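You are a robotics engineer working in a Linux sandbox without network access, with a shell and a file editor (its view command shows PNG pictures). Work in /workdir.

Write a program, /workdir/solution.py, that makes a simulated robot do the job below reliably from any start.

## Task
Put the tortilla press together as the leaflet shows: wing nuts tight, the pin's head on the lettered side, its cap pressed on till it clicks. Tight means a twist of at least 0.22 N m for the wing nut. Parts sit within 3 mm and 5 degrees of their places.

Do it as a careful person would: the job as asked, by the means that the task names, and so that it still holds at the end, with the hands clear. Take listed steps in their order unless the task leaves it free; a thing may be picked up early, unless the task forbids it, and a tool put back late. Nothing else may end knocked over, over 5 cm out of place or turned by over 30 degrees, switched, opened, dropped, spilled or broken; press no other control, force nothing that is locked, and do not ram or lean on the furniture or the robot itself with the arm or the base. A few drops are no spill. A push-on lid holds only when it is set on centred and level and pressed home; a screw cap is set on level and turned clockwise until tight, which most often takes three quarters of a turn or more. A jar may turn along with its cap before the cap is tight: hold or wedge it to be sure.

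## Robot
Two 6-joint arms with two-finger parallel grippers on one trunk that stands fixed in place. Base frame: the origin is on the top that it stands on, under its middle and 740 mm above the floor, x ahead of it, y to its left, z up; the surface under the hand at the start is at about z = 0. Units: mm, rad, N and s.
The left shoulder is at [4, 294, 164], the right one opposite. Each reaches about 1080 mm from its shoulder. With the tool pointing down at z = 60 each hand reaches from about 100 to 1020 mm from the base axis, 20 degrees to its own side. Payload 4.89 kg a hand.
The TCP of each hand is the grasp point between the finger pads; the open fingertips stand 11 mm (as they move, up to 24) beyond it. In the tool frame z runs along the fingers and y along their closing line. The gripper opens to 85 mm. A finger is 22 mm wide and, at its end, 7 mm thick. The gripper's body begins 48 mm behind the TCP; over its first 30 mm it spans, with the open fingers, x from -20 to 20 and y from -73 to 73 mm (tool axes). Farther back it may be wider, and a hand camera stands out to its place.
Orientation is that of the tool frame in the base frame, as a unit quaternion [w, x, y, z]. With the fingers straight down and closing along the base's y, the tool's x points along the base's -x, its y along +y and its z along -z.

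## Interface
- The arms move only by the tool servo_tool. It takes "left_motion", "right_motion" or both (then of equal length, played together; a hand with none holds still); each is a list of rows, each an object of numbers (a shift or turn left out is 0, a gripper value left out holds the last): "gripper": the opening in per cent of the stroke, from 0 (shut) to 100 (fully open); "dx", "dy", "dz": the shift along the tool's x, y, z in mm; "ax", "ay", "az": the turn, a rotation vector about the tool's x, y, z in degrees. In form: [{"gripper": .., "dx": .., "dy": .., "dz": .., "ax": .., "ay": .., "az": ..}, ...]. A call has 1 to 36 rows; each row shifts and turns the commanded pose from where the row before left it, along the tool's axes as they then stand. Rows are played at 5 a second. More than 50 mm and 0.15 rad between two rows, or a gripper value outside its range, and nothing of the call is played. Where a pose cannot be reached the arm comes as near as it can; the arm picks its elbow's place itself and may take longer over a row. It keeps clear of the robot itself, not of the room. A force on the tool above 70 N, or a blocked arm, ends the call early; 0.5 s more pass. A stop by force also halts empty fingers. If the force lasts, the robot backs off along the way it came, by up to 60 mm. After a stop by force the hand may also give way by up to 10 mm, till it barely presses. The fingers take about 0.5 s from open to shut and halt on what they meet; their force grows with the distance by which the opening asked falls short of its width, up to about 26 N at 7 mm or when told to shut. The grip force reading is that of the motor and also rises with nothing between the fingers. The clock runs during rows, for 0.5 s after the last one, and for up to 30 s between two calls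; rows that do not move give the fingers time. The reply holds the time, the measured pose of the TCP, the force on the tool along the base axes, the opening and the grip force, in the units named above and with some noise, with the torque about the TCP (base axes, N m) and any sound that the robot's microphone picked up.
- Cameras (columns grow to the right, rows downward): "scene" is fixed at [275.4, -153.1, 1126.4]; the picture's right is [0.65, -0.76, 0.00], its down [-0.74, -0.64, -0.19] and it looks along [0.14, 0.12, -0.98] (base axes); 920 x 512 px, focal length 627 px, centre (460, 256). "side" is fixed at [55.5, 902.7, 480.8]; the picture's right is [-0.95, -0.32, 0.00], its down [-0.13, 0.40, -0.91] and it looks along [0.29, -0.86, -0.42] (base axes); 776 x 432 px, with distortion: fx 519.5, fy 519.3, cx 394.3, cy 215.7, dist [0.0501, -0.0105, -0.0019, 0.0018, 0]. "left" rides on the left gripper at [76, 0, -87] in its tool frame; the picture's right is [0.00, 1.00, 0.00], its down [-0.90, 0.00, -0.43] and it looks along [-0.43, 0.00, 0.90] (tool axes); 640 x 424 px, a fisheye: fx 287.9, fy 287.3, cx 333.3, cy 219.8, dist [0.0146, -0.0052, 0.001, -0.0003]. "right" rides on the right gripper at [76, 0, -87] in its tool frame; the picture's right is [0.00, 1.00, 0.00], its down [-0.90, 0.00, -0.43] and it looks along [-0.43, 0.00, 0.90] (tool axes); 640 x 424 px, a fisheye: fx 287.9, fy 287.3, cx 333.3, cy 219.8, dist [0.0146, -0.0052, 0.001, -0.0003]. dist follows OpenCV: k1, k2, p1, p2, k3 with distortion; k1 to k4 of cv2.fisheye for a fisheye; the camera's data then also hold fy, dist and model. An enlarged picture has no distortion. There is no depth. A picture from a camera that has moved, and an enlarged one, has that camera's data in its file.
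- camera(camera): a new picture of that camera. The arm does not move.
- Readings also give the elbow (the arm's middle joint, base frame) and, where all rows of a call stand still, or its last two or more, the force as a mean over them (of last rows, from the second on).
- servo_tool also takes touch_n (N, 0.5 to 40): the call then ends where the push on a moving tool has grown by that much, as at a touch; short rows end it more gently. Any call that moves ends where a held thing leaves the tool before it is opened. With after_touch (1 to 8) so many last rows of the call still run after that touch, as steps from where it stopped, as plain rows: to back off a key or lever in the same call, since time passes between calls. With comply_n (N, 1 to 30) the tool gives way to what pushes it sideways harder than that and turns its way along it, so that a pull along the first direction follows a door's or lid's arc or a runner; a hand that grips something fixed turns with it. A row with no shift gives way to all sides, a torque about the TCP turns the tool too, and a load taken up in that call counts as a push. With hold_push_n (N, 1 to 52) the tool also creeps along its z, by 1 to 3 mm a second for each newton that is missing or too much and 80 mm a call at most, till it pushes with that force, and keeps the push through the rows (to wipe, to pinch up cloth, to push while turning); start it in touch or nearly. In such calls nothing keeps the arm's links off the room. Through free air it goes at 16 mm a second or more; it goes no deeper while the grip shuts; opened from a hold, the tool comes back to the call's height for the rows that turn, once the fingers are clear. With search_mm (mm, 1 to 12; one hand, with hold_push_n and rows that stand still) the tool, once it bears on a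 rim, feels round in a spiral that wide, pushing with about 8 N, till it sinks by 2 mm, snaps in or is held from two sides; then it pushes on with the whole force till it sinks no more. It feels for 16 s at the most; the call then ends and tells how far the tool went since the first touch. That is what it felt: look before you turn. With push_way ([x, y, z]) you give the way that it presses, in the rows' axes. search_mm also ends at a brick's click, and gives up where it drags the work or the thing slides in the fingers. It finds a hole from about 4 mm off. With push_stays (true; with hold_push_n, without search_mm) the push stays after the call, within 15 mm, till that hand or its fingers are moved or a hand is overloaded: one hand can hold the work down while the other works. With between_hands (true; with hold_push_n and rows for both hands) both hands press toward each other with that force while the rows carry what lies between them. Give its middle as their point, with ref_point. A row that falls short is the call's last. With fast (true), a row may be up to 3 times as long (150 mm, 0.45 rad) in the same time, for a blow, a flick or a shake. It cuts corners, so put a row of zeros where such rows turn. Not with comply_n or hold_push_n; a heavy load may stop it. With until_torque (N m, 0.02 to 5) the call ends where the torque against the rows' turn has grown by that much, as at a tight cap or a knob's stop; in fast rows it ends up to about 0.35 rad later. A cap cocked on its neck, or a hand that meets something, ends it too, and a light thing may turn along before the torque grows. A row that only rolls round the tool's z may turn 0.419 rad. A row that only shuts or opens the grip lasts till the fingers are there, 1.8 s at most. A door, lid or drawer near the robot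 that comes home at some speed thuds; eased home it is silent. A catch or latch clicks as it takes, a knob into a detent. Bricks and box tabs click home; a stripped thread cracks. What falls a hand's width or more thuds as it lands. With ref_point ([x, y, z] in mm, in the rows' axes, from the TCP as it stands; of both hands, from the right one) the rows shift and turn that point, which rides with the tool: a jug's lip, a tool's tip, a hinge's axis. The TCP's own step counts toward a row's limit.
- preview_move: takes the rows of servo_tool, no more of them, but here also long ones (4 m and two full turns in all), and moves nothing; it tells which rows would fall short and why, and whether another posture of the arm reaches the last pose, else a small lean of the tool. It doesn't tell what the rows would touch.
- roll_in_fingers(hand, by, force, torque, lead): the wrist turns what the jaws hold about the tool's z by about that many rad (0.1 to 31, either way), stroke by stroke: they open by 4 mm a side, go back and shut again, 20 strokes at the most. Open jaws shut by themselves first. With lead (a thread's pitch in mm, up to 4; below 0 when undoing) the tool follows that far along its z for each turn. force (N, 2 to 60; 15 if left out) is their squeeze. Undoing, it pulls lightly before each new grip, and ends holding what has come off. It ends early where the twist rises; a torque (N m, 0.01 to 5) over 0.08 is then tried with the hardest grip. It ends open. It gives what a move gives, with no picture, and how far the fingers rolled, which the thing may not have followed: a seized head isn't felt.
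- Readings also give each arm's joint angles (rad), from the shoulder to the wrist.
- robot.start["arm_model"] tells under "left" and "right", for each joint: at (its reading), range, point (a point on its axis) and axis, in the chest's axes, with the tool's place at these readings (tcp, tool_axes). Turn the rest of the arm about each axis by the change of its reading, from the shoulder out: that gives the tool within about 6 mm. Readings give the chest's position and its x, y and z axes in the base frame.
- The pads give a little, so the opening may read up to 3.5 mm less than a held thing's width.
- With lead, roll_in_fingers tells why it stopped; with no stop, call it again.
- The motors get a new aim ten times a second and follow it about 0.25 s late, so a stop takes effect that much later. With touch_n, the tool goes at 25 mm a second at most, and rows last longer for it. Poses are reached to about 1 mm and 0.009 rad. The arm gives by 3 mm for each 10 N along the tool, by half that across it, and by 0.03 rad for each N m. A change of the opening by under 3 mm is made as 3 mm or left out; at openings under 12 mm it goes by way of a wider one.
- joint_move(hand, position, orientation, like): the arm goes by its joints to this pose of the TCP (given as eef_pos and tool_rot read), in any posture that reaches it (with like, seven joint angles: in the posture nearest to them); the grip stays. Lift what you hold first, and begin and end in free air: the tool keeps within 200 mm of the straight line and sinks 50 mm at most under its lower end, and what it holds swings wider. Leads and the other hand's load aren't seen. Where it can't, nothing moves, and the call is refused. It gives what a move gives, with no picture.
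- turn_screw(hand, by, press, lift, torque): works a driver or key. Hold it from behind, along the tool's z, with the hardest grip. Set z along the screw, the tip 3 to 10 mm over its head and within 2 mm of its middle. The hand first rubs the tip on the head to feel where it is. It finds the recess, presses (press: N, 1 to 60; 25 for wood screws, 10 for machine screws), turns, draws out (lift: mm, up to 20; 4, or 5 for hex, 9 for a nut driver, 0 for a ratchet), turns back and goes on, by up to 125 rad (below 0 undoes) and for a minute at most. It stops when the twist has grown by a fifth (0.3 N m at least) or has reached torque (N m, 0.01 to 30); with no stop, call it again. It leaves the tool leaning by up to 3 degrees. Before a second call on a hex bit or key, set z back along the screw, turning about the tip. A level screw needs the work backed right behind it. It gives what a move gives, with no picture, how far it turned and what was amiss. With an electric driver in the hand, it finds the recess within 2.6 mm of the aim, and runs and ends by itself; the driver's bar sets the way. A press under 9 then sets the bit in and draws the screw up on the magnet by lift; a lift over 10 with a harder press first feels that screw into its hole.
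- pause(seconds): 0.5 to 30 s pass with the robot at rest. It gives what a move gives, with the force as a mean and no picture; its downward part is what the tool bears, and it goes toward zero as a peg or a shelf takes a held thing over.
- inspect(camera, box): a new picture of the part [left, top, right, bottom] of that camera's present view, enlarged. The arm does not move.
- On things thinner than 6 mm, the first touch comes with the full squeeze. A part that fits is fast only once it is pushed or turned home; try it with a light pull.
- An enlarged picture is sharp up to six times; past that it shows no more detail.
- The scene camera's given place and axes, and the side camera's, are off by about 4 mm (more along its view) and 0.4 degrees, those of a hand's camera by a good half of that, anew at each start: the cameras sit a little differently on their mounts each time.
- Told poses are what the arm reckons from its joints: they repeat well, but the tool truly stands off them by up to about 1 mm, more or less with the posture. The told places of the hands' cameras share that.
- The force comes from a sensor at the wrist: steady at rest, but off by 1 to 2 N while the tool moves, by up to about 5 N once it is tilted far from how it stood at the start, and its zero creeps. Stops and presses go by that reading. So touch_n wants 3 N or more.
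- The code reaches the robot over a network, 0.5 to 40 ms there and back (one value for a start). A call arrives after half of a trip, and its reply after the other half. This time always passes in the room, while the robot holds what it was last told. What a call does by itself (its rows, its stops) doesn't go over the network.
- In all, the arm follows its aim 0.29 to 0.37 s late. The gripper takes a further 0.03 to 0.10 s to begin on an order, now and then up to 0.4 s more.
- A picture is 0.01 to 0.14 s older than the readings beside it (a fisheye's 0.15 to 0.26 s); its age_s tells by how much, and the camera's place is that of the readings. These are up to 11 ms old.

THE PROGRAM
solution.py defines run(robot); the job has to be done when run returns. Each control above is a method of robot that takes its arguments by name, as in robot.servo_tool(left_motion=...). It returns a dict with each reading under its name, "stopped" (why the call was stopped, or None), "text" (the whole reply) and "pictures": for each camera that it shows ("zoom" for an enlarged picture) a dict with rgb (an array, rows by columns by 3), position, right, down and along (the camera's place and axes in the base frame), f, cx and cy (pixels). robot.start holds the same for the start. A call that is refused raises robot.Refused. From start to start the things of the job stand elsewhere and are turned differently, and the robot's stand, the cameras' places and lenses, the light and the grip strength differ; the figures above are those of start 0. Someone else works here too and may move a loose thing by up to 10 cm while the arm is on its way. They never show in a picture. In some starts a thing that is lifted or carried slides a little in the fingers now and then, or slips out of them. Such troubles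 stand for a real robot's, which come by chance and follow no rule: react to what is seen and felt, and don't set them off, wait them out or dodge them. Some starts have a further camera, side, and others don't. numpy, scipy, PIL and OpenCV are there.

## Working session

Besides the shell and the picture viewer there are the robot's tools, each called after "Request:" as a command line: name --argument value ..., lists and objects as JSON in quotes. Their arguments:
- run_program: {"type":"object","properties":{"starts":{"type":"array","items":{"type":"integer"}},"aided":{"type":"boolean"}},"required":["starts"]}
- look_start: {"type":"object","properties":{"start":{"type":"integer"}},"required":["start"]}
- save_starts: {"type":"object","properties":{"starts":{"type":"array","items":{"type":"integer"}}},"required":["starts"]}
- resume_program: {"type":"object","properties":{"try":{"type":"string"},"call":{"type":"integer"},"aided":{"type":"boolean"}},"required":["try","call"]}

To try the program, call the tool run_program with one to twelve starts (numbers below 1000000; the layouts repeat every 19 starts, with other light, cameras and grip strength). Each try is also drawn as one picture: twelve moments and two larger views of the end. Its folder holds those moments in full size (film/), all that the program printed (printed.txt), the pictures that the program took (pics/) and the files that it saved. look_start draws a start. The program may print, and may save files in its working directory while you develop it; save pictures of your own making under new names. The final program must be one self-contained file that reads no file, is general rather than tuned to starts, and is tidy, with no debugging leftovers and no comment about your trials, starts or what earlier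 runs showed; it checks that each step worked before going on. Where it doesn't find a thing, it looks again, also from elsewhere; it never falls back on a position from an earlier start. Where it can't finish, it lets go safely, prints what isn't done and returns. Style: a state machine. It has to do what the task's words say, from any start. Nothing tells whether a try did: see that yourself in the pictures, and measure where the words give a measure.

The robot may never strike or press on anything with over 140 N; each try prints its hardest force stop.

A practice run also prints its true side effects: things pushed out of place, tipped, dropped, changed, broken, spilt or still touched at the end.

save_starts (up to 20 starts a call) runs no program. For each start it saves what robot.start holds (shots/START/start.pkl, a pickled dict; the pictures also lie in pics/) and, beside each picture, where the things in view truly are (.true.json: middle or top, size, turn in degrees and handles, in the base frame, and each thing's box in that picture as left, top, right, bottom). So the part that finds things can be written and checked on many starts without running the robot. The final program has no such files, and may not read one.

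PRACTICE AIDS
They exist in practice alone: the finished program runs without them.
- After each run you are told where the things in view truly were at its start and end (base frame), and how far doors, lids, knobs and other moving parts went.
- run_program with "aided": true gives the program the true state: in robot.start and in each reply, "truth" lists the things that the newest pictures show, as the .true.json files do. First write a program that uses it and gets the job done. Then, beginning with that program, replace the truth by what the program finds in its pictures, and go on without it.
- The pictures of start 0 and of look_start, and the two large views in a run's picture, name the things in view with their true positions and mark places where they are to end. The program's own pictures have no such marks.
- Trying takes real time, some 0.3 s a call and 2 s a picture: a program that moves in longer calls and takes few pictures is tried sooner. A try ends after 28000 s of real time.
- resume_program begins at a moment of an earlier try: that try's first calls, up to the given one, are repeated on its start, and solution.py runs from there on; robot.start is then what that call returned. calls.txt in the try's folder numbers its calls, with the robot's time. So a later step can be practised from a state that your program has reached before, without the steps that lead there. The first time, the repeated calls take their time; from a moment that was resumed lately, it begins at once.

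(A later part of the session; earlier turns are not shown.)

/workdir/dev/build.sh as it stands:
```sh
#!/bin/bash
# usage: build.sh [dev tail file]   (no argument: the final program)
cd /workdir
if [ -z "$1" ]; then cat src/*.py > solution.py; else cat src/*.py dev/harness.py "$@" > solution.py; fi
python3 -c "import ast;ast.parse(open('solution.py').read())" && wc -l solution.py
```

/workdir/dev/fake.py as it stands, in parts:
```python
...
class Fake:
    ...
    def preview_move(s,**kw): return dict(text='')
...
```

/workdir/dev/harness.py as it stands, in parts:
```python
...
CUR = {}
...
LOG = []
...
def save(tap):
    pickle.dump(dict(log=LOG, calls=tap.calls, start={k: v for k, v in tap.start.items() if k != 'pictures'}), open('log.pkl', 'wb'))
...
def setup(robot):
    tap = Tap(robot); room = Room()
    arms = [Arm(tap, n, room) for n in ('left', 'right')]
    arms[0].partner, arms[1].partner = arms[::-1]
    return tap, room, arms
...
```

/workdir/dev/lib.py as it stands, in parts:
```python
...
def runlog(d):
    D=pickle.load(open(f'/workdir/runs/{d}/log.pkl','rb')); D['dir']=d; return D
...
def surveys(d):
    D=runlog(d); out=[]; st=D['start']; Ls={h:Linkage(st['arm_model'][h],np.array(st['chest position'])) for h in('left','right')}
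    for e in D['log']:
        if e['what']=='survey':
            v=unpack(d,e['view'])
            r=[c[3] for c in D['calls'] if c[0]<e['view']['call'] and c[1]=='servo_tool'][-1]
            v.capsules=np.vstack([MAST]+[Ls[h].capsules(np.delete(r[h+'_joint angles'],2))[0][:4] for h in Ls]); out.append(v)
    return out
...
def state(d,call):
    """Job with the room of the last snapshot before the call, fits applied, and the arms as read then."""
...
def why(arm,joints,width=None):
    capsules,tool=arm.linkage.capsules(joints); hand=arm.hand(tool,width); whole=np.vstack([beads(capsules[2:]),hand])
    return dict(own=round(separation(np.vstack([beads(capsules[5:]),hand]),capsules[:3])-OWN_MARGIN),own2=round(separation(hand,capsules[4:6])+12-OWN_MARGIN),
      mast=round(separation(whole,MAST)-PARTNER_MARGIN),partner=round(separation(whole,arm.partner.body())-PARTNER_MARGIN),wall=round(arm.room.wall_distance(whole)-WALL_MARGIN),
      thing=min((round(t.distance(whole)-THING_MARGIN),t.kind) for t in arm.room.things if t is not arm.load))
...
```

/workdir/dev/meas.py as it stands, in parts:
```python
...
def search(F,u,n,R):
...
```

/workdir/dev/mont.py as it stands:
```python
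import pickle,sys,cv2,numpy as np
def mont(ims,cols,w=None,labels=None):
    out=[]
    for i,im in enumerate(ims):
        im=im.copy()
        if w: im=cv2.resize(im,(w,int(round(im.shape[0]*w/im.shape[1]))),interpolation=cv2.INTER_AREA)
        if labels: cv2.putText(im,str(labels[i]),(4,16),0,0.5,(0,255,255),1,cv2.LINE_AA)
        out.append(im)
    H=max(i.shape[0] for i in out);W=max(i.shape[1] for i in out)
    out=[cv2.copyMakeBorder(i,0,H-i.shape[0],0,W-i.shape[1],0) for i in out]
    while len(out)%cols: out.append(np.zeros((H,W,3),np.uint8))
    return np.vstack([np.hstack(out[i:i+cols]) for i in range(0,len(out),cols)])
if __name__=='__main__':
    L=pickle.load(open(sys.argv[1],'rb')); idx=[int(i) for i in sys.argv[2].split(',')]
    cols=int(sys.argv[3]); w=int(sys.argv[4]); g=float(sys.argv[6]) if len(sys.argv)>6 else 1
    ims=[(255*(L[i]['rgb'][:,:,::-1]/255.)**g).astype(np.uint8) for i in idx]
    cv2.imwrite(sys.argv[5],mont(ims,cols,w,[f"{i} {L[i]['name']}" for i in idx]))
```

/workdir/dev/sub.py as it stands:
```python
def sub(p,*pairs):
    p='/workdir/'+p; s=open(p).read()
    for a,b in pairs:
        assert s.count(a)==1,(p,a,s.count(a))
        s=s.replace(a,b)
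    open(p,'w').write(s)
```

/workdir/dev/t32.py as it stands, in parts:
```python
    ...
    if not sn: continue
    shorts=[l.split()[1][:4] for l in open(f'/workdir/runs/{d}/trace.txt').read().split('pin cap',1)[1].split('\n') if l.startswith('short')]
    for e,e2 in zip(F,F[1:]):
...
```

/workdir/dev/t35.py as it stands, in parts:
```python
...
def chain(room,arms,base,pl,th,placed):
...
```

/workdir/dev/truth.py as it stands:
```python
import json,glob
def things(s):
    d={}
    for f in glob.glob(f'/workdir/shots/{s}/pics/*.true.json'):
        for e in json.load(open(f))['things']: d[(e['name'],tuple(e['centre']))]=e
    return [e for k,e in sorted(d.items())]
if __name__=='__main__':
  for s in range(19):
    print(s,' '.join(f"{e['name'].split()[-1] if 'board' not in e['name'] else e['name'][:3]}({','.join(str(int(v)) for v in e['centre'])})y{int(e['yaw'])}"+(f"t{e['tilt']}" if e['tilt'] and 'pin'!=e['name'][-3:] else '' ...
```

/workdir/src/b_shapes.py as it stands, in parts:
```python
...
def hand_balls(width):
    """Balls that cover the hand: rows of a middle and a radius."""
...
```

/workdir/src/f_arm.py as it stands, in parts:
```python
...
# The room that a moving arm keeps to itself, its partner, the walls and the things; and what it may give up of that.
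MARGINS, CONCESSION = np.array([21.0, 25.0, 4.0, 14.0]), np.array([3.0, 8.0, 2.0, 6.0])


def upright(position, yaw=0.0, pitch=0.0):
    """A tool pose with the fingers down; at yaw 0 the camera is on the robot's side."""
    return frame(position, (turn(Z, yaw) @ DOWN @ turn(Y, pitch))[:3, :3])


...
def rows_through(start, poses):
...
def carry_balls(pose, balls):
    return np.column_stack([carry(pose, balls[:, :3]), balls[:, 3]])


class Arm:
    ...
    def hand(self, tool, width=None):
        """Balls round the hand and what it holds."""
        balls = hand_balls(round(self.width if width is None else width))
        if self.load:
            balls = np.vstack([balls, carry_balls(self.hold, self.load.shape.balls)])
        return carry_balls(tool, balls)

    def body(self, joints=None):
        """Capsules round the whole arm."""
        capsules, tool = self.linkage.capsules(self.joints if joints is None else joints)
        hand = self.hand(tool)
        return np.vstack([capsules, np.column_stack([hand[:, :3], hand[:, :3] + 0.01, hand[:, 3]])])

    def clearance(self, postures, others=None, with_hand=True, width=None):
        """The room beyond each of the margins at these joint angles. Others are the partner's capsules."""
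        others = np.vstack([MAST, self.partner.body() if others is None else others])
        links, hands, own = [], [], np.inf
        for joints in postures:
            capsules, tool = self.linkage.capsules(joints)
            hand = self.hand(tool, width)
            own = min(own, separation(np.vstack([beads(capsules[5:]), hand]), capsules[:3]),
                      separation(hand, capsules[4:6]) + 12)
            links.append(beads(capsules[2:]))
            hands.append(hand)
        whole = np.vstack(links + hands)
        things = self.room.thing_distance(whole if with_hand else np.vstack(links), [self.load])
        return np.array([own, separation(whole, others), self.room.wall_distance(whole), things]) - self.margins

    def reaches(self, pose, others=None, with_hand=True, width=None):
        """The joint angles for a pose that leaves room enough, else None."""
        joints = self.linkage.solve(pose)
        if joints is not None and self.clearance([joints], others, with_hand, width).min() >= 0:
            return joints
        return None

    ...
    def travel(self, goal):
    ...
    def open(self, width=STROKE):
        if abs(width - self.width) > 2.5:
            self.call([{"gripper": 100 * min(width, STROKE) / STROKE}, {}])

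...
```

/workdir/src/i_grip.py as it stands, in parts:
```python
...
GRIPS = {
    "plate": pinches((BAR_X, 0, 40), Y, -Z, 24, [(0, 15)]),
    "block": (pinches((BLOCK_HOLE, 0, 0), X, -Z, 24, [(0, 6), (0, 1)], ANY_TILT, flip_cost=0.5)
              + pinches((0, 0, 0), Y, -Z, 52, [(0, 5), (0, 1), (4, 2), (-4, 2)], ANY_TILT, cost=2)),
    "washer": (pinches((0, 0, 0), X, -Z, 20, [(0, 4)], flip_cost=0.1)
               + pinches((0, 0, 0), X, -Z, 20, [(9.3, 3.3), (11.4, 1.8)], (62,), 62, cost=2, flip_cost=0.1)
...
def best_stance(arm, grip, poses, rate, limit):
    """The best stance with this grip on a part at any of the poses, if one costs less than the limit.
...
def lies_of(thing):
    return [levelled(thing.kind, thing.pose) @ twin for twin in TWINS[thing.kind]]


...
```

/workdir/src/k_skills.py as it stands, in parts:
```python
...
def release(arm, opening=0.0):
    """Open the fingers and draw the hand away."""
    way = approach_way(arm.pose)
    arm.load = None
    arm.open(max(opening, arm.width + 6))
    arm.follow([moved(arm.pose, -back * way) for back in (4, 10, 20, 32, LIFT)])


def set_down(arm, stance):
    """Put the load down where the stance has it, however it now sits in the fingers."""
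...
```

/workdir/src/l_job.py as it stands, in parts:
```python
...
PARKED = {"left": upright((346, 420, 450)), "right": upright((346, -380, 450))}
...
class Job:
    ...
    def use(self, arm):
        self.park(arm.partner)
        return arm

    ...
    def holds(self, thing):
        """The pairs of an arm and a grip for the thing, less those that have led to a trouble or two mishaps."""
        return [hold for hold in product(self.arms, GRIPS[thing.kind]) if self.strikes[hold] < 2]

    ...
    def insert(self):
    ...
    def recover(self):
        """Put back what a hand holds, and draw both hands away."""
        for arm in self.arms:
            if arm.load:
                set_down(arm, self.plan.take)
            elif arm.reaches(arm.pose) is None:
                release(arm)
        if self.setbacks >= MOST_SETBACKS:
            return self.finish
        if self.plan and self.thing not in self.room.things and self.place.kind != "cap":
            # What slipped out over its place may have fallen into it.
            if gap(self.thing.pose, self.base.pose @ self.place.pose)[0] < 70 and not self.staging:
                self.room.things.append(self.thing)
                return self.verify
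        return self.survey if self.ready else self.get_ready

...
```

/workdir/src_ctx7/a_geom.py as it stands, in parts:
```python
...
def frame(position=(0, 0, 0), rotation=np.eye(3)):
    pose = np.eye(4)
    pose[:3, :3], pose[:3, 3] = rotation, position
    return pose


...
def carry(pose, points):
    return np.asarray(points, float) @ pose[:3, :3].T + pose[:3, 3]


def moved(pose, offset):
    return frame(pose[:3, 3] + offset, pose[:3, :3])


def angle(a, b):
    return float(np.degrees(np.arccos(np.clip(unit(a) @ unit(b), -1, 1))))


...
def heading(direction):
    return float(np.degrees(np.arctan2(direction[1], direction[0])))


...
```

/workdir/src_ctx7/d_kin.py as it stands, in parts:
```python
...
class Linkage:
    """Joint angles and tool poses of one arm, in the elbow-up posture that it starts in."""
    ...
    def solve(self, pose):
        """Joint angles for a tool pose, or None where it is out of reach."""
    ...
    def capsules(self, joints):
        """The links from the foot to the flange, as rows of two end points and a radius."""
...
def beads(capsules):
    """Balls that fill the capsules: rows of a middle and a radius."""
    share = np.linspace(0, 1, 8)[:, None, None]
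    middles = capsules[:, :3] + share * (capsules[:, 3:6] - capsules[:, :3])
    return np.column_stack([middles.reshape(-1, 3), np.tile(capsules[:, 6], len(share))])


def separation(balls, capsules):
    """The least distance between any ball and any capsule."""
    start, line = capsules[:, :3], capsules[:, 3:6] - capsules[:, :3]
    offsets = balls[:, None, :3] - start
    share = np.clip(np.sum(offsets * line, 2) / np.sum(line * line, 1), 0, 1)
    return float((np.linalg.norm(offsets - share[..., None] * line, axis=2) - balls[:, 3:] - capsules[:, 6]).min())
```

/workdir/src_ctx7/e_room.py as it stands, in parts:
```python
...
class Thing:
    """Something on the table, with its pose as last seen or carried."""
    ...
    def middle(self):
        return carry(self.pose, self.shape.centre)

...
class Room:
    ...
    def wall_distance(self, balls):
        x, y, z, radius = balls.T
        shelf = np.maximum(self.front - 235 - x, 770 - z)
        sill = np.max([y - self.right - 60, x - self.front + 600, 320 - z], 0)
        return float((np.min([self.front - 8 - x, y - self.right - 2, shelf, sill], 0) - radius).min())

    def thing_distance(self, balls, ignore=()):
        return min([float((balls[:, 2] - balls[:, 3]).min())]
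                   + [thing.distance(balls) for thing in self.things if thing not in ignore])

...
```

```bash
cd /workdir/dev; cat > t36.py <<'EOF'
from lib import *
def pairs(A,B):
    out=[]
    for i,a in enumerate(A):
        share=np.linspace(0,1,40)[:,None]; balls=np.column_stack([a[:3]+share*(a[3:6]-a[:3]),np.full(40,a[6])])
        for j,b in enumerate(B): out.append((round(separation(balls,b[None])),i,j))
    return sorted(out)[:5]
import re
for d in sorted(glob.glob('/workdir/runs/0[123]*_start*')):
    d=os.path.basename(d)
    if not os.path.exists(f'/workdir/runs/{d}/trace.txt') and int(d[:3])>25: continue
    try: D=runlog(d); D['calls']
    except Exception: continue
    for c in D['calls']:
        t=c[3].get('text','')
        if c[1]=='servo_tool' and 'would meet' in t:
            try: job=state(d,c[0])
            except Exception as e: continue
            L,R=job.arms
            print(d,c[0],re.search(r'(\w+) hand out of reach.*',t).group(0)[:140].replace('hand out of reach, approached as far as the arm can',''),pairs(L.body(),R.body()))
            if int(d[:3])==35: print(L.body()[:8].round(),R.body()[:8].round(),sep='\n')
EOF
python3 t36.py | tail -50
```

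```text
019_start17 410 left : row 2 (row 2: the arm would meet the robot's body; short by 22.0 mm and 0.0 rad) [(275, 3, 3), (286, 2, 3), (295, 3, 2), (304, 4, 3), (305, 2, 2)]
019_start17 411 left : row 1 (row 1: the arm would meet the robot's body; short by 23.0 mm and 0.0 rad) [(275, 3, 3), (286, 2, 3), (295, 3, 2), (304, 4, 3), (305, 2, 2)]
019_start17 412 left : row 1 (row 1: the arm would meet the robot's body; short by 23.0 mm and 0.0 rad) [(275, 3, 3), (286, 2, 3), (295, 3, 2), (304, 4, 3), (305, 2, 2)]
019_start17 413 left : row 1 (row 1: the arm would meet the robot's body; short by 23.0 mm and 0.0 rad) [(275, 3, 3), (286, 2, 3), (295, 3, 2), (304, 4, 3), (305, 2, 2)]
019_start17 414 left : row 1 (row 1: the arm would meet the robot's body; short by 23.0 mm and 0.0 rad) [(275, 3, 3), (286, 2, 3), (295, 3, 2), (304, 4, 3), (305, 2, 2)]
019_start17 415 left : row 1 (row 1: the arm would meet the robot's body; short by 23.0 mm and 0.0 rad) [(275, 3, 3), (286, 2, 3), (295, 3, 2), (304, 4, 3), (305, 2, 2)]
019_start17 416 left : row 1 (row 1: the arm would meet the robot's body; short by 23.0 mm and 0.0 rad) [(275, 3, 3), (286, 2, 3), (295, 3, 2), (304, 4, 3), (305, 2, 2)]
019_start17 422 left : row 1 (row 1: the arm would meet the robot's body; short by 10.0 mm and 0.0 rad) [(276, 3, 3), (287, 2, 3), (297, 3, 2), (306, 4, 3), (307, 2, 2)]
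035_start1022 582 right : row 14 (row 14: the arm would meet the other arm; short by 20.0 mm and 0.017 rad) [(38, 3, 7), (51, 2, 7), (52, 3, 6), (59, 2, 6), (91, 11, 15)]
[[ 60. 420.   0.  60. 420. 164.  68.]
 [ 60. 420. 164.  19. 276. 164.  64.]
 [ 22. 287. 164. 205. 235. 544.  52.]
 [202. 223. 544. 240. 356. 544.  62.]
 [242. 361. 544. 563. 269. 339.  46.]
 [565. 275. 339. 528. 147. 339.  46.]
 [518. 149. 349. 596. 127. 268.  44.]
 [614. 127. 286. 516. 126. 192.  43.]]
[[  60. -420.    0.   60. -420.  164.   68.]
 [  60. -420.  164.  -68. -342.  164.   64.]
 [ -58. -348.  164.  -24. -292.  584.   52.]
 [ -34. -286.  584.   84. -358.  584.   62.]
 [  88. -360.  584.  276.  -52.  433.   46.]
 [ 282.  -55.  433.  168.   14.  433.   46.]
 [ 160.    2.  431.  219.   99.  448.   44.]
 [ 211.   99.  473.  255.   96.  344.   43.]]
035_start1023 644 right : row 16 (row 16: the arm would meet the other arm; short by 4.0 mm and 0.0 rad) [(29, 2, 7), (40, 2, 6), (43, 3, 7), (65, 3, 6), (73, 2, 11)]
[[ 60. 420.   0.  60. 420. 164.  68.]
 [ 60. 420. 164.  29. 273. 164.  64.]
 [ 32. 285. 164. 156. 259. 569.  52.]
 [154. 247. 569. 182. 382. 569.  62.]
 [183. 387. 569. 511. 319. 366.  46.]
 [512. 325. 366. 485. 194. 366.  46.]
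 [472. 197. 373. 570. 176. 317.  44.]
 [583. 176. 339. 515. 177. 221.  43.]]
[[  60. -420.    0.   60. -420.  164.   68.]
 [  60. -420.  164.  -73. -351.  164.   64.]
 [ -63. -356.  164.    2. -232.  565.   52.]
 [  -8. -226.  565.  114. -290.  565.   62.]
 [ 119. -292.  565.  285.   28.  412.   46.]
 [ 291.   25.  412.  172.   87.  412.   46.]
 [ 166.   73.  409.  218.  174.  428.   44.]
 [ 209.  174.  453.  256.  174.  325.   43.]]
```

```bash
cd /workdir; ls runs/035_start1023/film | head -20; grep -l preview_move dev/*.py
```

```text
00_0s.png
01_68s.png
02_112s.png
03_173s.png
04_241s.png
05_337s.png
06_419s.png
07_577s.png
08_793s.png
09_982s.png
10_1156s.png
11_1307s.png
dev/ex2.py
dev/fake.py
dev/x1.py
```

```bash
cd /workdir; cat dev/x1.py | head -50; d=$(grep -l "preview_move" runs/*/calls.txt | head -1); echo $d; grep -h -A3 -m2 "would" $(dirname $d)/printed.txt | cut -c1-400
```

```text
def run(robot):
    tap, room, arms = setup(robot)
    try: body(tap, room, arms)
    except Exception: traceback.print_exc()
    save(tap)
def body(tap, room, arms):
    L, R = arms
    room.things=[Thing('unseen',frame())]
    L.travel(upright((340, 420, 420))); print(L.pose[:3, 3], tap.last['t'])
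    R.travel(upright((346, -200, 450))); print(R.pose[:3, 3], tap.last['t'])
    room.things=[]
    for a in arms:
        t = time.process_time(); calibrate(a)
        print(a.name, 'mount', untwist(inverse(CAMERA_MOUNT) @ a.mount) * (1, 1, 1, 1000, 1000, 1000), time.process_time() - t)
    R.travel(upright((380, -100, 200)))
    for d in ((.3, 0, 0), (.3, 0, 0), (-.3, 0, 0), (-.3, 0, 0), (0, .3, 0), (0, -.3, 0), (0, 0, .3), (0, 0, -.3), (1, 0, 0), (-1, 0, 0), (0, 1, 0), (0, -1, 0), (10, 0, 0), (-10, 0, 0), (0, 10, 0), (0, -10, 0), (0, 0, 10), (0, 0, -10)):
        p = R.pose; R.glide(moved(p, d)); a = R.pose[:3, 3] - p[:3, 3]
        R.call([{}]); print(d, a, R.pose[:3, 3] - p[:3, 3])
    R.travel(upright((380, -200, 300)))
    rng = np.random.default_rng(1)
    for a in (R, L):
        n = 0
        while n < 70:
            sgn = 1 if a is L else -1
            pose = upright(rng.uniform((100, 100, 20), (330, 520, 200)) * (1, sgn, 1), rng.uniform(-180, 180), rng.choice([0, 0, 30, -30, 55, -55]))
            if n > 55: pose = upright(rng.uniform((100, -400, 20), (500, 0, 200)) * (1, sgn, 1), rng.uniform(-180, 180), rng.choice([0, 0, 30, -30, 55, -55]))
            q = a.linkage.solve(pose)
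            if q is None or a.clearance([q], with_hand=False) > 15: continue
            n += 1
            qs = [a.joints + (q - a.joints) * k for k in np.linspace(0, 1, 37)[1:] ** .6]
            try: r = tap.preview_move(**{a.name + '_motion': rows_through(a.pose, [a.linkage.chain(k)[-1] for k in qs])})
            except tap.Refused as e: print('refused', e); continue
            LOG.append(dict(arm=a.name, qs=qs, other=a.partner.joints, r={k: v for k, v in r.items() if k != 'pictures'}))
            if n < 6: print(r['text'])
        if a is R:
            R.travel(upright((560, -380, 420))); L.travel(upright((380, 200, 300)))
runs/004_start0/calls.txt
{'stopped': None, 'text': 'right hand would fall short: row 2 (row 2: the arm would meet the other arm; short by 156.0 mm and 0.82 rad; no clear posture reaches the last pose from here; it does with the tool turned by [0.0, -0.524, 0.0] rad about the base axes)', 'right hand would fall short': 'row 2 (row 2: the arm would meet the other arm; short by 156.0 mm and 0.82 rad; no clear posture reaches
```

```bash
cd /workdir; cat > dev/x4.py <<'EOF'

def run(robot):
    tap, room, arms = setup(robot); CUR['tap'] = tap
    try: body(tap, room, arms)
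    except Exception: traceback.print_exc()
    tap.calls = []; save(tap); print(len(LOG))
def body(tap, room, arms):
    L, R = arms
    room.things = [Thing('unseen', frame())]; room.front, room.right = 740, -580
    L.travel(PARKED['left']); R.travel(PARKED['right'])
    rng = np.random.default_rng(1)
    def some(sgn, z):
        return upright(rng.uniform((230, -230, z), (500, 230, z + 60)), rng.uniform(-180, 180), rng.choice([0, 20, -20, 30, -30, 45, -45, 60, -60]))
    for a in (R, L):
        b = a.partner; k = 0
        while k < 14:
            pose = some(1, 270)
            if b.reaches(pose) is None: continue
            b.open(rng.choice([20, 85, 5])); a.open(rng.choice([20, 85, 5]))
            try: b.travel(pose)
            except Trouble as e: print(e); continue
            k += 1; n = 0; other = b.body()
            def gap_at(q):
                caps, tool = a.linkage.capsules(q); return separation(np.vstack([beads(caps[2:]), a.hand(tool)]), other)
            for _ in range(1500):
                pose = some(1, 220)
                if n % 2: pose = moved(pose, b.pose[:3, 3] - pose[:3, 3] + rng.uniform(-90, 90, 3) * (1, 1, .4))
                q = a.linkage.solve(pose)
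                if q is None or gap_at(q) > 5: continue
                line = [a.joints + (q - a.joints) * s for s in np.linspace(0, 1, 160)]
                gaps = np.array([gap_at(j) for j in line]); i0, i1 = np.argmax(gaps < 75), np.argmax(gaps < 0) or 159
                if i0 < 2 or min(a.clearance([j])[0] for j in line[:i1:12]) < 0: continue
                qs = [line[i0 * j // 8] for j in range(1, 8)] + [line[i0] + (line[i1] - line[i0]) * s for s in np.linspace(0, 1, 29)]
                try: r = tap.preview_move(**{a.name + '_motion': rows_through(a.pose, [a.linkage.chain(j)[-1] for j in qs])})
                except tap.Refused as e: print('refused', e); continue
                LOG.append(dict(arm=a.name, qs=qs, other=b.joints, widths=(a.width, b.width), text=r['text'])); n += 1
                if n >= 16: break
        b.travel(PARKED[b.name])
EOF
dev/build.sh dev/x4.py
```

```text
2532 solution.py
```

Request:
run_program --starts '[0]' --aided true

```text
start 0: the program ran to its end; ended at 377 s after 459 calls; force stops 0; side effects: none; picture: runs/036_start0/film.png
truly, at the start (base frame, mm): press base middle [386.0, 58.0, 56.0], turned -91.0 degrees; top plate middle [398.0, 358.0, 38.0], turned -93.0 degrees; press lever middle [248.0, 334.0, 22.0], turned -89.0 degrees; lever pin middle [379.0, -308.0, 21.0], turned -86.0 degrees; bearing block middle [246.0, -227.0, 22.0], turned 107.0 degrees; washer middle [380.0, -182.0, 19.0], turned 4.0 degrees; bearing block middle [479.0, -267.0, 22.0], turned 74.0 degrees; washer middle [384.0, -242.0, 19.0], turned 4.0 degrees; pin cap middle [374.0, -402.0, 9.0], turned -112.0 degrees; wing nut middle [279.0, -132.0, 10.0], turned -170.0 degrees; wing nut middle [192.0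, -144.0, 10.0], turned 58.0 degrees; press leaflet middle [628.0, 52.0, 133.0], turned -89.0 degrees; fittings board middle [364.0, -244.0, 11.0], turned -86.0 degrees
truly, at the end (base frame, mm): press base middle [386.0, 58.0, 56.0], turned -91.0 degrees; top plate middle [398.0, 358.0, 38.0], turned -93.0 degrees; press lever middle [248.0, 334.0, 22.0], turned -89.0 degrees; lever pin middle [379.0, -308.0, 21.0], turned -86.0 degrees; bearing block middle [246.0, -227.0, 22.0], turned 107.0 degrees; washer middle [380.0, -182.0, 19.0], turned 4.0 degrees; bearing block middle [479.0, -267.0, 22.0], turned 74.0 degrees; washer middle [384.0, -242.0, 19.0], turned 4.0 degrees; pin cap middle [374.0, -402.0, 9.0], turned -112.0 degrees; wing nut middle [279.0, -132.0, 10.0], turned -170.0 degrees; wing nut middle [192.0, -144.0, 10.0], turned 58.0 degrees; plate board middle [387.0, 373.0, 5.0], turned -89.0 degrees
384
```

```bash
cd /workdir/dev; cat > t37.py <<'EOF'
from lib import *
import re
D=runlog('036_start0'); st=D['start']; Ls={h:Linkage(st['arm_model'][h],np.array(st['chest position'])) for h in('left','right')}
def body(h,q,w):
    caps,tool=Ls[h].capsules(q); b=carry_balls(tool,hand_balls(round(w)))
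    return np.vstack([caps,np.column_stack([b[:,:3],b[:,:3]+.01,b[:,3]])])
NAME=['f','sh','up','elb','fore','knee','link','wrist','hous','palm','cam','cam','back']+['fing','fing','fing','knuck']*2
def dist(A,B):
    share=np.linspace(0,1,24)[:,None]; M=np.zeros((len(A),len(B)))
    for i,a in enumerate(A):
        balls=a[:3]+share*(a[3:6]-a[:3]); line=B[:,3:6]-B[:,:3]; off=balls[:,None]-B[:,:3]
        s=np.clip((off*line).sum(2)/(line*line).sum(1),0,1)
        M[i]=(np.linalg.norm(off-s[...,None]*line,axis=2)).min(0)-B[:,6]-a[6]
    return M
rows=[]; why=Counter()
for e in D['log']:
    m=re.search(r'\(row (\d+): ([^;]*);',e['text']); h=e['arm']; o='left' if h=='right' else 'right'
    B=body(o,e['other'],e['widths'][1])
    k=int(m.group(1))-1 if m else 36; why[m and m.group(2)]+=1
    if k<2 or (m and 'other arm' not in m.group(2)): continue
    ok=dist(body(h,e['qs'][k-1],e['widths'][0]),B); bad=dist(body(h,e['qs'][k],e['widths'][0]),B) if k<36 else None
    rows.append((k,ok,bad))
print(why,len(rows)); pickle.dump(rows,open('/tmp/pairs.pkl','wb'))
from collections import defaultdict
T=defaultdict(list)
for k,ok,bad in rows:
    if bad is None or k<8: continue
    i,j=np.unravel_index(bad.argmin(),bad.shape); T[tuple(sorted((NAME[i],NAME[j])))].append(round(bad.min()))
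for k,v in sorted(T.items(),key=lambda kv:-max(kv[1])): print(k,sorted(v)[::-1][:14],len(v))
EOF
python3 t37.py
```

```text
Counter({None: 380, 'the arm would meet the other arm': 4}) 384
('knee', 'link') [9] 1
('cam', 'knee') [8] 1
('cam', 'elb') [8] 1
('link', 'wrist') [-2] 1
```

```bash
cd /workdir/dev; cat >> t37.py <<'EOF'
print(Counter(re.sub(r'[-\d.]+','#',e['text'])[:200] for e in D['log']).most_common(6))
T=defaultdict(list)
for k,ok,bad in rows:
    if bad is None:
        for i,j in zip(*np.nonzero(ok<45)): T[tuple(sorted((NAME[i],NAME[j])))].append(round(ok[i,j]))
print([(k,min(v)) for k,v in sorted(T.items(),key=lambda kv:min(kv[1]))])
EOF
python3 t37.py | tail -2
```

```text
[('every row is in reach', 380), ('left hand would fall short: row #, # (row #: the arm would meet the other arm; short by # mm and # rad; no clear posture reaches the last pose from here; it does with the tool turned by [#, #, #] rad ', 2), ('right hand would fall short: row #, #, # (row #: the arm would meet the other arm; short by # mm and # rad; no clear posture reaches the last pose from here; it does with the tool turned by [#, #, #] ', 1), ('left hand would fall short: row #, #, #, #, # (row #: the arm would meet the other arm; short by # mm and # rad; no clear posture reaches the last pose from here; it does with the tool turned by [#, #', 1)]
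[(('link', 'link'), -7), (('cam', 'knuck'), -6), (('back', 'knuck'), -6), (('link', 'wrist'), -6), (('knuck', 'wrist'), -5), (('wrist', 'wrist'), -5), (('back', 'cam'), -5), (('cam', 'fing'), -5), (('cam', 'wrist'), -4), (('fing', 'fing'), -4), (('fing', 'knuck'), -4), (('back', 'wrist'), -4), (('knee', 'link'), -4), (('fore', 'link'), -4), (('knuck', 'knuck'), -3), (('back', 'back'), -3), (('fing', 'hous'), -3), (('knee', 'wrist'), -3), (('back', 'link'), -3), (('cam', 'link'), -3), (('fore', 'wrist'), -3), (('hous', 'knuck'), -2), (('cam', 'cam'), -2), (('fing', 'wrist'), -2), (('back', 'fing'), -2), (('knuck', 'link'), -2), (('cam', 'palm'), -2), (('fing', 'palm'), -1), (('cam', 'fore'), -1), (('cam', 'elb'), -1), (('cam', 'hous'), 0), (('cam', 'knee'), 0), (('fing', 'link'), 0), (('hous', 'wrist'), 1), (('back', 'hous'), 1), (('back', 'palm'), 1), (('back', 'knee'), 1), (('knuck', 'palm'), 3), (('knee', 'knuck'), 7), (('hous', 'link'), 9), (('hous', 'knee'), 14), (('hous', 'hous'), 17), (('palm', 'wrist'), 20), (('link', 'palm'), 22), (('elb', 'wrist'), 23), (('knee', 'knee'), 24), (('fore', 'knee'), 27), (('hous', 'palm'), 28), (('fore', 'hous'), 32), (('elb', 'hous'), 33), (('up', 'wrist'), 35), (('elb', 'link'), 36), (('fing', 'knee'), 36), (('palm', 'palm'), 38), (('fore', 'knuck'), 38), (('knee', 'palm'), 42)]
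```

```bash
cd /workdir; python3 - <<'EOF'
s=open('dev/x4.py').read()
s=s.replace("""                if n % 2: pose = moved(pose, b.pose[:3, 3] - pose[:3, 3] + rng.uniform(-90, 90, 3) * (1, 1, .4))
                q = a.linkage.solve(pose)
                if q is None or gap_at(q) > 5: continue
""","""                pose = moved(pose, other[3, :3] - pose[:3, 3] + rng.uniform((-40, -200, -480), (260, 200, -120)))
                q = a.linkage.solve(pose)
                if q is None: continue
                caps, tool = a.linkage.capsules(q); mine = np.vstack([beads(caps[2:]), a.hand(tool)])
                if separation(mine, other[2:4]) > 5 or separation(mine, other[4:]) < 15: continue
""").replace("range(1500)","range(2500)").replace("k < 14","k < 10").replace("(230, -230, z), (500, 230, z + 60)","(300, -100, z), (500, 220, z + 60)")
s=s.replace("pose = some(1, 270)","pose = some(1, 270); pose[1, 3] *= 1 if b is L else -1")
open('dev/x4.py','w').write(s)
EOF
dev/build.sh dev/x4.py
```

```text
2534 solution.py
```

Request:
run_program --starts '[0]' --aided true

```text
start 0: the program ran to its end; ended at 168 s after 376 calls; force stops 0; side effects: none; picture: runs/037_start0/film.png
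truly, at the start (base frame, mm): press base middle [386.0, 58.0, 56.0], turned -91.0 degrees; top plate middle [398.0, 358.0, 38.0], turned -93.0 degrees; press lever middle [248.0, 334.0, 22.0], turned -89.0 degrees; lever pin middle [379.0, -308.0, 21.0], turned -86.0 degrees; bearing block middle [246.0, -227.0, 22.0], turned 107.0 degrees; washer middle [380.0, -182.0, 19.0], turned 4.0 degrees; bearing block middle [479.0, -267.0, 22.0], turned 74.0 degrees; washer middle [384.0, -242.0, 19.0], turned 4.0 degrees; pin cap middle [374.0, -402.0, 9.0], turned -112.0 degrees; wing nut middle [279.0, -132.0, 10.0], turned -170.0 degrees; wing nut middle [192.0, -144.0, 10.0], turned 58.0 degrees; press leaflet middle [628.0, 52.0, 133.0], turned -89.0 degrees; fittings board middle [364.0, -244.0, 11.0], turned -86.0 degrees
truly, at the end (base frame, mm): press base middle [386.0, 58.0, 56.0], turned -91.0 degrees; top plate middle [398.0, 358.0, 38.0], turned -93.0 degrees; press lever middle [248.0, 334.0, 22.0], turned -89.0 degrees; lever pin middle [379.0, -308.0, 21.0], turned -86.0 degrees; bearing block middle [246.0, -227.0, 22.0], turned 107.0 degrees; washer middle [380.0, -182.0, 19.0], turned 4.0 degrees; bearing block middle [479.0, -267.0, 22.0], turned 74.0 degrees; washer middle [384.0, -242.0, 19.0], turned 4.0 degrees; pin cap middle [374.0, -402.0, 9.0], turned -112.0 degrees; wing nut middle [279.0, -132.0, 10.0], turned -170.0 degrees; wing nut middle [192.0, -144.0, 10.0], turned 58.0 degrees; plate board middle [387.0, 373.0, 5.0], turned -89.0 degrees
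320
```

```bash
cd /workdir/dev; sed -i 's/036_start0/037_start0/' t37.py; python3 t37.py | cut -c1-900 | grep -v "^\[('every"
```

```text
Counter({None: 264, 'the arm would meet the other arm': 56}) 320
('elb', 'wrist') [40, 33, 15, 14, 14, 12, 10, -1, -5] 9
('up', 'wrist') [37] 1
('knuck', 'up') [23, 19, 9, 4] 4
('cam', 'up') [21, 12, 11, 11, 6, 3, -1] 7
('knee', 'knee') [16, 12, 11, 10, 10, 7, -3] 7
('fing', 'knee') [16] 1
('cam', 'elb') [15, 14, -1] 3
('knee', 'link') [14, 11] 2
('fing', 'up') [13, -5, -7] 3
('fore', 'link') [10] 1
('fing', 'sh') [8, 5, -1] 3
('cam', 'knee') [7, 7, 6, -2] 4
('back', 'knee') [5] 1
('knee', 'knuck') [4] 1
('elb', 'link') [2] 1
('cam', 'fing') [1] 1
('link', 'wrist') [1, -1, -1, -2] 4
('cam', 'knuck') [0] 1
('back', 'link') [-1] 1
('back', 'fing') [-3] 1
[(('up', 'wrist'), -9), (('fing', 'knuck'), -8), (('back', 'wrist'), -7), (('cam', 'wrist'), -7), (('back', 'knuck'), -7), (('knuck', 'link'), -7), (('back', 'cam'), -7), (('fing', 'link'), -7), (('knuck', 'up'), -7), (('link', 'link'), -6), (('link', 'wrist'), -6), (('wrist', 'wrist'), -6), (('fing', 'fing'), -6), (('fing', 'wrist'), -6), (('back', 'fing'), -6), (('back', 'back'), -6), (('fing', 'up'), -6), (('knuck', 'wrist'), -5), (('cam', 'knuck'), -5), (('knee', 'wrist'), -5), (('knee', 'link'), -5), (('knee', 'knuck'), -5), (('cam', 'cam'), -4), (('cam', 'link'), -3), (('knuck', 'knuck'), -3), (('fing', 'hous'), -3), (('hous', 'knee'), -3), (('cam', 'knee'), -3), (('cam', 'sh'), -3), (('fing', 'knee'), -3), (('back', 'link'), -2), (('cam', 'fing'), -2), (('hous', 'knuck'), -2), (('cam', 'up'), -2), (('hous', 'link'), -1), (('fing', 'palm'), -1), (('link', 'up'), -1), (('back', 'pal
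```

```bash
cd /workdir; cat > /tmp/e.py <<'EOF'
import sys; sys.path.insert(0,'/workdir/dev')
from sub import sub
sub('src/f_arm.py',
('''np.array([3.0, 8.0, 2.0, 6.0])
''','''np.array([3.0, 6.0, 2.0, 6.0])
# The other arm has to keep this much farther from an upper arm and its elbow.
ELBOW_BERTH = 22.0
'''),
('''        capsules, tool = self.linkage.capsules(self.joints if joints is None else joints)
        hand = self.hand(tool)
''','''        capsules, tool = self.linkage.capsules(self.joints if joints is None else joints)
        capsules[2:4, 6] += ELBOW_BERTH
        hand = self.hand(tool)
'''),
('''        links, hands, own = [], [], np.inf
''','''        elbows, links, hands, own = [], [], [], np.inf
'''),
('''            links.append(beads(capsules[2:]))
''','''            elbows.append(beads(capsules[2:4]))
            links.append(beads(capsules[2:]))
'''),
('''        return np.array([own, separation(whole, others), self.room.wall_distance(whole), things]) - self.margins
''','''        partner = min(separation(whole, others), separation(np.vstack(elbows), others) - ELBOW_BERTH)
        return np.array([own, partner, self.room.wall_distance(whole), things]) - self.margins
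'''))
sub('src/l_job.py',
('''        """Put back what a hand holds, and draw both hands away."""
        for arm in self.arms:
            if arm.load:
                set_down(arm, self.plan.take)
            elif arm.reaches(arm.pose) is None:
                release(arm)
''','''        """Draw an empty hand away from the things, and put back what a hand holds."""
        for arm in sorted(self.arms, key=lambda arm: bool(arm.load)):
            if arm.load:
                set_down(self.use(arm), self.plan.take)
            elif self.room.thing_distance(arm.hand(arm.pose)) < MARGINS[3]:
                release(arm)
'''))
EOF
python3 /tmp/e.py; (dev/par.sh t10.py > /tmp/t10.txt 2>&1 &); awk '/^inspect.*wing nut on the plain/{p=1} p' runs/035_start1010/trace.txt | sed 's/cpu=.*mem=[0-9]*//; s/  */ /g' | grep -vE "^(choose|sight_place|tick_off|make_plan|recover)|force on the tool" | cut -c1-150 | awk '/setback/{n++} n<10' | head -130
```

```text
inspect call 210 t=367 wing nut on the plain side
 grounded nut -0.7
 examine nut q=0.85 moved [ 0.6 0.1 -0.7 1.3 0.2 0.3] pics [212, 214] 
 plan right staging=True w36 g1.6 take 1.7/15deg/o50 put 0.8/15deg
pick call 215 t=376 
 confirm nut q=0.88 moved [-0.3 -0.1 0. -0. -0. -0.1] pics [218] 
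 measure_hold nut q=0.90 moved [-0.2 -0. 0. -0.2 0.2 0.4] pics [223] 
stage call 223 t=394 
inspect call 227 t=405 wing nut on the plain side
 grounded nut -0.1
 examine nut q=0.86 moved [-0.2 -0.1 0.9 -0.9 0.2 -0.2] pics [230, 232] 
 plan right staging=False w14 g0.0 take 1.3/1deg/o28 put 0.7/0deg
 locate_base base q=0.88 moved [ 0.7 -0.2 0.3 -0. -0. 0. ] pics [235, 237] 
pick call 237 t=421 
 confirm nut q=0.90 moved [ 0.2 0.4 0. 0. -0. 0.1] pics [240] 
 measure_hold nut q=0.88 moved [ 0. 0. -0. 0.2 -0.4 0.3] pics [246] 
align call 246 t=439 
 measure_hold nut q=0.90 moved [ 0.1 -0. -0. 0.2 -0.2 -0. ] pics [248] 
 locate_base base q=0.87 moved [ 0. 0. 0.3 0. 0. -0.2] pics [235, 237, 249] 
insert call 249 t=444 
setback INJECT wing nut on the plain side close [ 453. -162.42 73.46]
short 12.9
 [255] row 2 (right hand): it sank and bears again, or is held fro 
short after search inf
back_out call 255 t=456 
 locate_base base q=0.84 moved [ 1.3 -1.8 0.1 -0. 0. -0.7] pics [258, 260] 
align call 260 t=462 
 measure_hold nut q=0.86 moved [ 4.8 -0. -0.8 0. 10. -0.1] pics [262] the nut does not sit in the fingers as it should
setback: the nut does not sit in the fingers as it should
survey call 267 t=480 
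 base [397, -29, 57]; plate board [378, 306, 5]; fittings board [343, -343, 11]; leaflet [621, -16, 133]; lever [252, 382, 18]; pin [356, -408, 20]; c
inspect call 279 t=497 wing nut on the plain side
 grounded nut -0.4
 examine nut q=0.87 moved [-0.7 -1. 0.4 -4.8 4.3 2.6] pics [282, 284] 
 grounded cap 0.3
 examine cap q=0.86 moved [ 0.6 -1.8 -1.2 -19.8 -133.2 93.4] pics [286, 288] 
 plan right staging=True w36 g3.1 take 2.1/0deg/o50 put 0.7/0deg
pick call 289 t=515 
 confirm nut q=0.94 moved [-0.2 -0.3 -0. -0.1 0. 0.3] pics [292] 
 measure_hold nut q=0.94 moved [-0. 0. -0. -0.9 0. -0.2] pics [297] 
stage call 297 t=537 
inspect call 302 t=552 wing nut on the plain side
 grounded nut 0.0
 examine nut q=0.81 moved [-0.1 -0.1 0.2 1.5 0.2 0. ] pics [305, 307] 
 plan right staging=False w14 g0.0 take 1.1/0deg/o28 put 0.7/0deg
 locate_base base q=0.88 moved [-0.2 0.3 -1.1 0. -0. -0.6] pics [311, 313] 
pick call 313 t=576 
 confirm nut q=0.93 moved [ 0.3 -0.2 0. -0. -0. 0.2] pics [316] 
 measure_hold nut q=0.92 moved [-0.2 0. 0. -0.1 0.1 -0.3] pics [322] 
align call 322 t=594 
 measure_hold nut q=0.91 moved [-0. 0. -0. -0.1 -0.2 0.4] pics [324] 
 locate_base base q=0.88 moved [-0. -0. 0.1 0. -0. 0.8] pics [311, 313, 325] 
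insert call 325 t=598 
short 6.0
screw call 329 t=606 
thread True
 [368] row 3 (right hand): the torque grew by the amount asked; th 
 [370] row 4 (right hand): the torque grew by the amount asked; th 
 [372] row 3 (right hand): the torque grew by the amount asked; th 
 [374] row 3 (right hand): the torque grew by the amount asked; th 
 [376] row 3 (right hand): the torque grew by the amount asked; th 
 [378] row 3 (right hand): the torque grew by the amount asked; th 
 [380] row 3 (right hand): the torque grew by the amount asked; th 
 [382] row 3 (right hand): the torque grew by the amount asked; th 
 [384] row 2 (right hand): the torque grew by the amount asked; th 
screwed True torque 0.60
inspect call 388 t=753 wing nut on the lettered side
 grounded nut -0.2
 examine nut q=0.89 moved [ 0.7 -1. 0.2 -0.2 0.3 0. ] pics [391, 393] 
 plan right staging=False w14 g0.0 take 1.2/0deg/o28 put 0.9/0deg
 locate_base base q=0.90 moved [ 0.2 -0.7 0.5 -0. 0. 0. ] pics [396, 398] 
pick call 398 t=770 
 confirm nut q=0.91 moved [ 0.1 0.3 0. 0. -0. -0.1] pics [401] 
 measure_hold nut q=0.90 moved [-0.2 0. -0. -0. 0.1 0.2] pics [407] 
align call 407 t=789 
 measure_hold nut q=0.91 moved [ 0. 0. -0. -0. 0. 0.4] pics [409] 
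 locate_base base q=0.88 moved [ 0.1 0.1 0.1 -0. 0. -0.3] pics [396, 398, 410] 
insert call 410 t=794 
short 5.6
screw call 414 t=802 
thread True
 [453] row 3 (right hand): the torque grew by the amount asked; th 
 [455] row 4 (right hand): the torque grew by the amount asked; th 
screwed True torque 0.37
inspect call 465 t=942 lever
 examine lever q=0.96 moved [-0.6 0.1 3.7 -2.1 -1.1 0.1] pics [468, 470, 472, 474] 
 plan left staging=False w22 g1.9 take 2.7/30deg/o36 put 1.6/30deg
 locate_base base q=0.88 moved [ 1. -0.5 -0.3 -0. -0. -0.1] pics [477, 479] 
pick call 479 t=967 
 confirm lever q=0.99 moved [-0. 0. -0. 0. 0.1 -0.1] pics [482, 483] 
 measure_hold lever q=0.98 moved [ 0.4 0. -0. -0.3 -0.2 -0. ] pics [489, 490] 
align call 490 t=986 
 [491] row 12 (left hand): the held thing left the tool; the comma ['heard: thud']
setback: the lever slipped out of the fingers
survey call 491 t=990 
 base [396, -31, 56]; plate board [378, 306, 5]; fittings board [343, -342, 12]; leaflet [621, -16, 133]; lever [343, 235, 22]; pin [356, -408, 20]; c
inspect call 505 t=1010 lever
 examine lever q=0.69 moved [ 0.2 0.5 -0.2 1.5 0.4 0. ] pics [507, 509, 511, 513] 
 plan left staging=False w22 g0.0 take 2.2/9deg/o36 put 0.9/0deg
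 locate_base base q=0.85 moved [-0.1 0.1 -0.1 0. -0. -0. ] pics [516, 518] 
pick call 518 t=1039 
 confirm lever q=0.47 moved [ 1.9 0.1 -0. 0. 0. -0.1] pics [521, 522] 
 measure_hold lever q=0.65 moved [-0.7 0.2 -4.9 -0.2 5.9 0. ] pics [528, 529] 
align call 529 t=1057 
 measure_hold lever q=0.69 moved [-0.3 -0.9 -0.4 0.6 0.7 -0.5] pics [531, 532] 
 locate_base base q=0.83 moved [-0.1 -0. 0.1 0. -0. 0.1] pics [516, 518, 533] 
insert call 533 t=1063 
setback INJECT lever close [395.89 -21.39 127.14]
setback: the lever slipped out of the fingers
verify call 539 t=1074 
setback: the left hand has no sight of a thing
survey call 540 t=1076 
 base [396, -30, 56]; plate board [378, 306, 5]; fittings board [343, -342, 12]; leaflet [621, -16, 133]; lever [396, -21, 127]; pin [356, -408, 20]; 
inspect call 551 t=1094 lever
 examine lever q=0.59 moved [ -7.5 -1.1 -22.1 0.3 6.7 179.9] pics [553, 555, 557, 559] 
 plan right staging=False w22 g0.0 take 1.0/4deg/o36 put 1.7/0deg
setback: the right hand has no sight of a thing
survey call 560 t=1110 
 base [396, -30, 56]; plate board [378, 306, 5]; fittings board [343, -342, 12]; leaflet [621, -16, 133]; lever [395, -14, 105]; pin [356, -408, 20]; 
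inspect call 571 t=1124 lever
 examine lever q=0.62 moved [ -1.6 0.2 0.2 -1.2 0.6 -180. ] pics [574, 576, 578, 580] 
 plan left staging=False w22 g0.7 take 1.1/5deg/o36 put 0.9/0deg
setback: the left hand has no sight of a thing
survey call 581 t=1143 
 base [396, -30, 56]; plate board [378, 306, 5]; fittings board [343, -342, 12]; leaflet [621, -16, 133]; lever [395, -15, 105]; pin [356, -408, 20]; 
inspect call 592 t=1158 lever
 examine lever q=0.65 moved [ 5.1 1.1 -14.1 -4.1 1.1 -0. ] pics [595, 597, 599, 601] 
 plan left staging=False w22 g0.6 take 1.6/17deg/o36 put 1.1/15deg
 locate_base base q=0.84 moved [ 0.2 -0.2 -0.6 0. -0. -0. ] pics [604, 606] 
pick call 606 t=1181 
```

```bash
cd /workdir; for s in 1023 1014 1012 1009; do echo "== $s"; sed 's/cpu=.*mem=[0-9]*//; s/  */ /g' runs/035_start$s/trace.txt | grep -vE "^(choose|sight_place|tick_off|make_plan|recover)|force on the tool|torque grew|locate_base|^ base|grounded" | awk '{a[NR]=$0} /^setback: (the (nut|block) slipped|no way)/ && n++<3 && a[NR-1] !~ /INJECT/ {for(i=NR-5;i<=NR;i++) print substr(a[i],1,140); print "--"}'; done; cat /tmp/t10.txt | grep -E "NONE"
```

```text
== 1023
pick call 198 t=383 
 confirm block q=0.89 moved [-0.1 0. 0. 0.1 -0.2 0.3] pics [201] 
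 measure_hold block q=0.83 moved [ 0.3 0. 1.3 0.3 0.4 -0. ] pics [208] 
align call 208 t=401 
 [209] row 6 (right hand): the held thing left the tool; the comma 
setback: the block slipped out of the fingers
--
== 1014
 examine nut q=0.89 moved [-0.7 -0.1 -0.3 -0.1 -0.2 0.4] pics [264, 266] 
 plan right staging=False w14 g0.0 take 1.2/0deg/o28 put 1.5/0deg
pick call 271 t=525 
 confirm nut q=0.91 moved [ 0. 0. 0. -0. 0. -0.3] pics [274] 
 [280] row 10 (right hand): the held thing left the tool; the comm 
setback: the nut slipped out of the fingers
--
pick call 452 t=916 
 confirm nut q=0.94 moved [-0. -0.2 -0. -0.1 -0. 0.7] pics [455] 
 measure_hold nut q=0.92 moved [-0.1 -0. -0. -0.5 0.1 -0. ] pics [460] 
stage call 460 t=950 
 [461] row 18 (left hand): the held thing left the tool; the comma 
setback: the nut slipped out of the fingers
--
== 1012
 examine nut q=0.86 moved [-0.5 0.8 4.3 0.1 -0. 1.3] pics [345, 347] 
 plan left staging=True w36 g3.6 take 1.4/29deg/o50 put 1.2/30deg
pick call 348 t=661 
 confirm nut q=0.93 moved [ 0. -0.3 0. 0.1 0. -0. ] pics [351] 
 [355] row 9 (left hand): the held thing left the tool; the comman 
setback: the nut slipped out of the fingers
--
== 1009
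screw call 241 t=398 
thread True
screwed True torque 0.47
inspect call 292 t=525 wing nut on the lettered side
 examine nut q=0.85 moved [-1. -0.1 -0.6 -1.4 -1.4 -0.2] pics [295, 297] 
setback: no way to take the nut
--
```

```bash
cd /workdir; grep -E "examine nut|plan |INJECT|^make_plan" runs/035_start1009/trace.txt | sed 's/cpu=.*mem=[0-9]*//; s/  */ /g' | tail -32 | head -16; cat /tmp/t10.txt | cut -c1-60 | wc -l; cd dev; cat > t38.py <<'EOF'
from lib import *
d=sys.argv[1]
for call in map(int,sys.argv[2:]):
    job=state(d,call); th=job.thing; room=job.room
    for a,y in zip(job.arms,(420,-380)): a.pose=upright((346,y,450)); a.joints=a.linkage.solve(a.pose)
    print(call,th.kind,th.middle,'z',th.pose[:3,2],'x',th.pose[:3,0],'low',carry(th.pose,th.shape.corners)[:,2].min())
    print([(t.kind,t.middle.round().tolist(),round(heading(t.pose[:3,0]))) for t in room.things if np.linalg.norm(t.middle-th.middle)<200 and t is not th])
    for arm in job.arms:
        res=[]
        for grip in GRIPS[th.kind]:
            take=best_stance(arm,grip,lies_of(th),rate_taking,60)
            if take: res.append(f"w{grip.width}/{angle(take.tool[:3,2],-Z):.0f}:{take.cost:.0f}")
        print(arm.name,res)
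EOF
python3 t38.py 035_start1009 $(grep ^make_plan ../runs/035_start1009/trace.txt | awk '{print $3}' | sed -n '7p;$p')
```

```text
 examine nut q=0.85 moved [-1. -0.1 -0.6 -1.4 -1.4 -0.2] pics [295, 297] 
make_plan call 297 t=533 
 examine nut q=0.75 moved [-0.4 0.5 0.5 -1.6 -1.2 0.6] pics [312, 314] 
make_plan call 314 t=580 
 plan right staging=True w36 g4.2 take 9.9/48deg/o50 put 2.7/45deg
 examine nut q=0.87 moved [ 0.1 1.2 -1.4 -0.1 0.5 1. ] pics [331, 333] 
make_plan call 333 t=628 
 plan right staging=False w36 g1.0 take 0.7/1deg/o50 put 0.7/0deg
setback INJECT wing nut on the lettered side lift [ 494.34 -372.41 54.27]
 examine nut q=0.87 moved [ -2. 2.5 2.2 -23.4 -6.7 0.8] pics [364, 366] 
make_plan call 366 t=686 
 plan left staging=True w22 g1.8 take 2.4/0deg/o36 put 0.7/5deg
 examine nut q=0.85 moved [ 0. 0.7 0.1 -0.5 -0. 0. ] pics [386, 388] 
make_plan call 388 t=745 
 examine nut q=0.75 moved [ -0.7 -0.4 1.7 -20.6 -0.6 1.7] pics [402, 404] 
make_plan call 404 t=778 
0
297 nut [ 240.21 -357.4    11.56] z [-0.15  0.01  0.99] x [0.98 0.1  0.15] low 0.6028459859708086
[('fittings board', [367.0, -245.0, 11.0], -86), ('pin', [384.0, -309.0, 21.0], 94)]
left ['w14/36:7', 'w14/36:6', 'w14/36:7', 'w14/36:6']
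right ['w14/36:7', 'w14/21:6', 'w14/21:4', 'w14/21:5', 'w14/21:3', 'w14/36:5', 'w14/36:7', 'w14/21:6', 'w14/21:4', 'w14/21:5', 'w14/21:3', 'w14/36:5']
536 nut [ 471.95 -360.92    7.4 ] z [-1.   -0.02  0.01] x [ 0.02 -0.94 -0.33] low -0.20293829764200488
[('fittings board', [367.0, -246.0, 11.0], -85), ('cap', [532.0, -263.0, 8.0], -1)]
left []
right []
```

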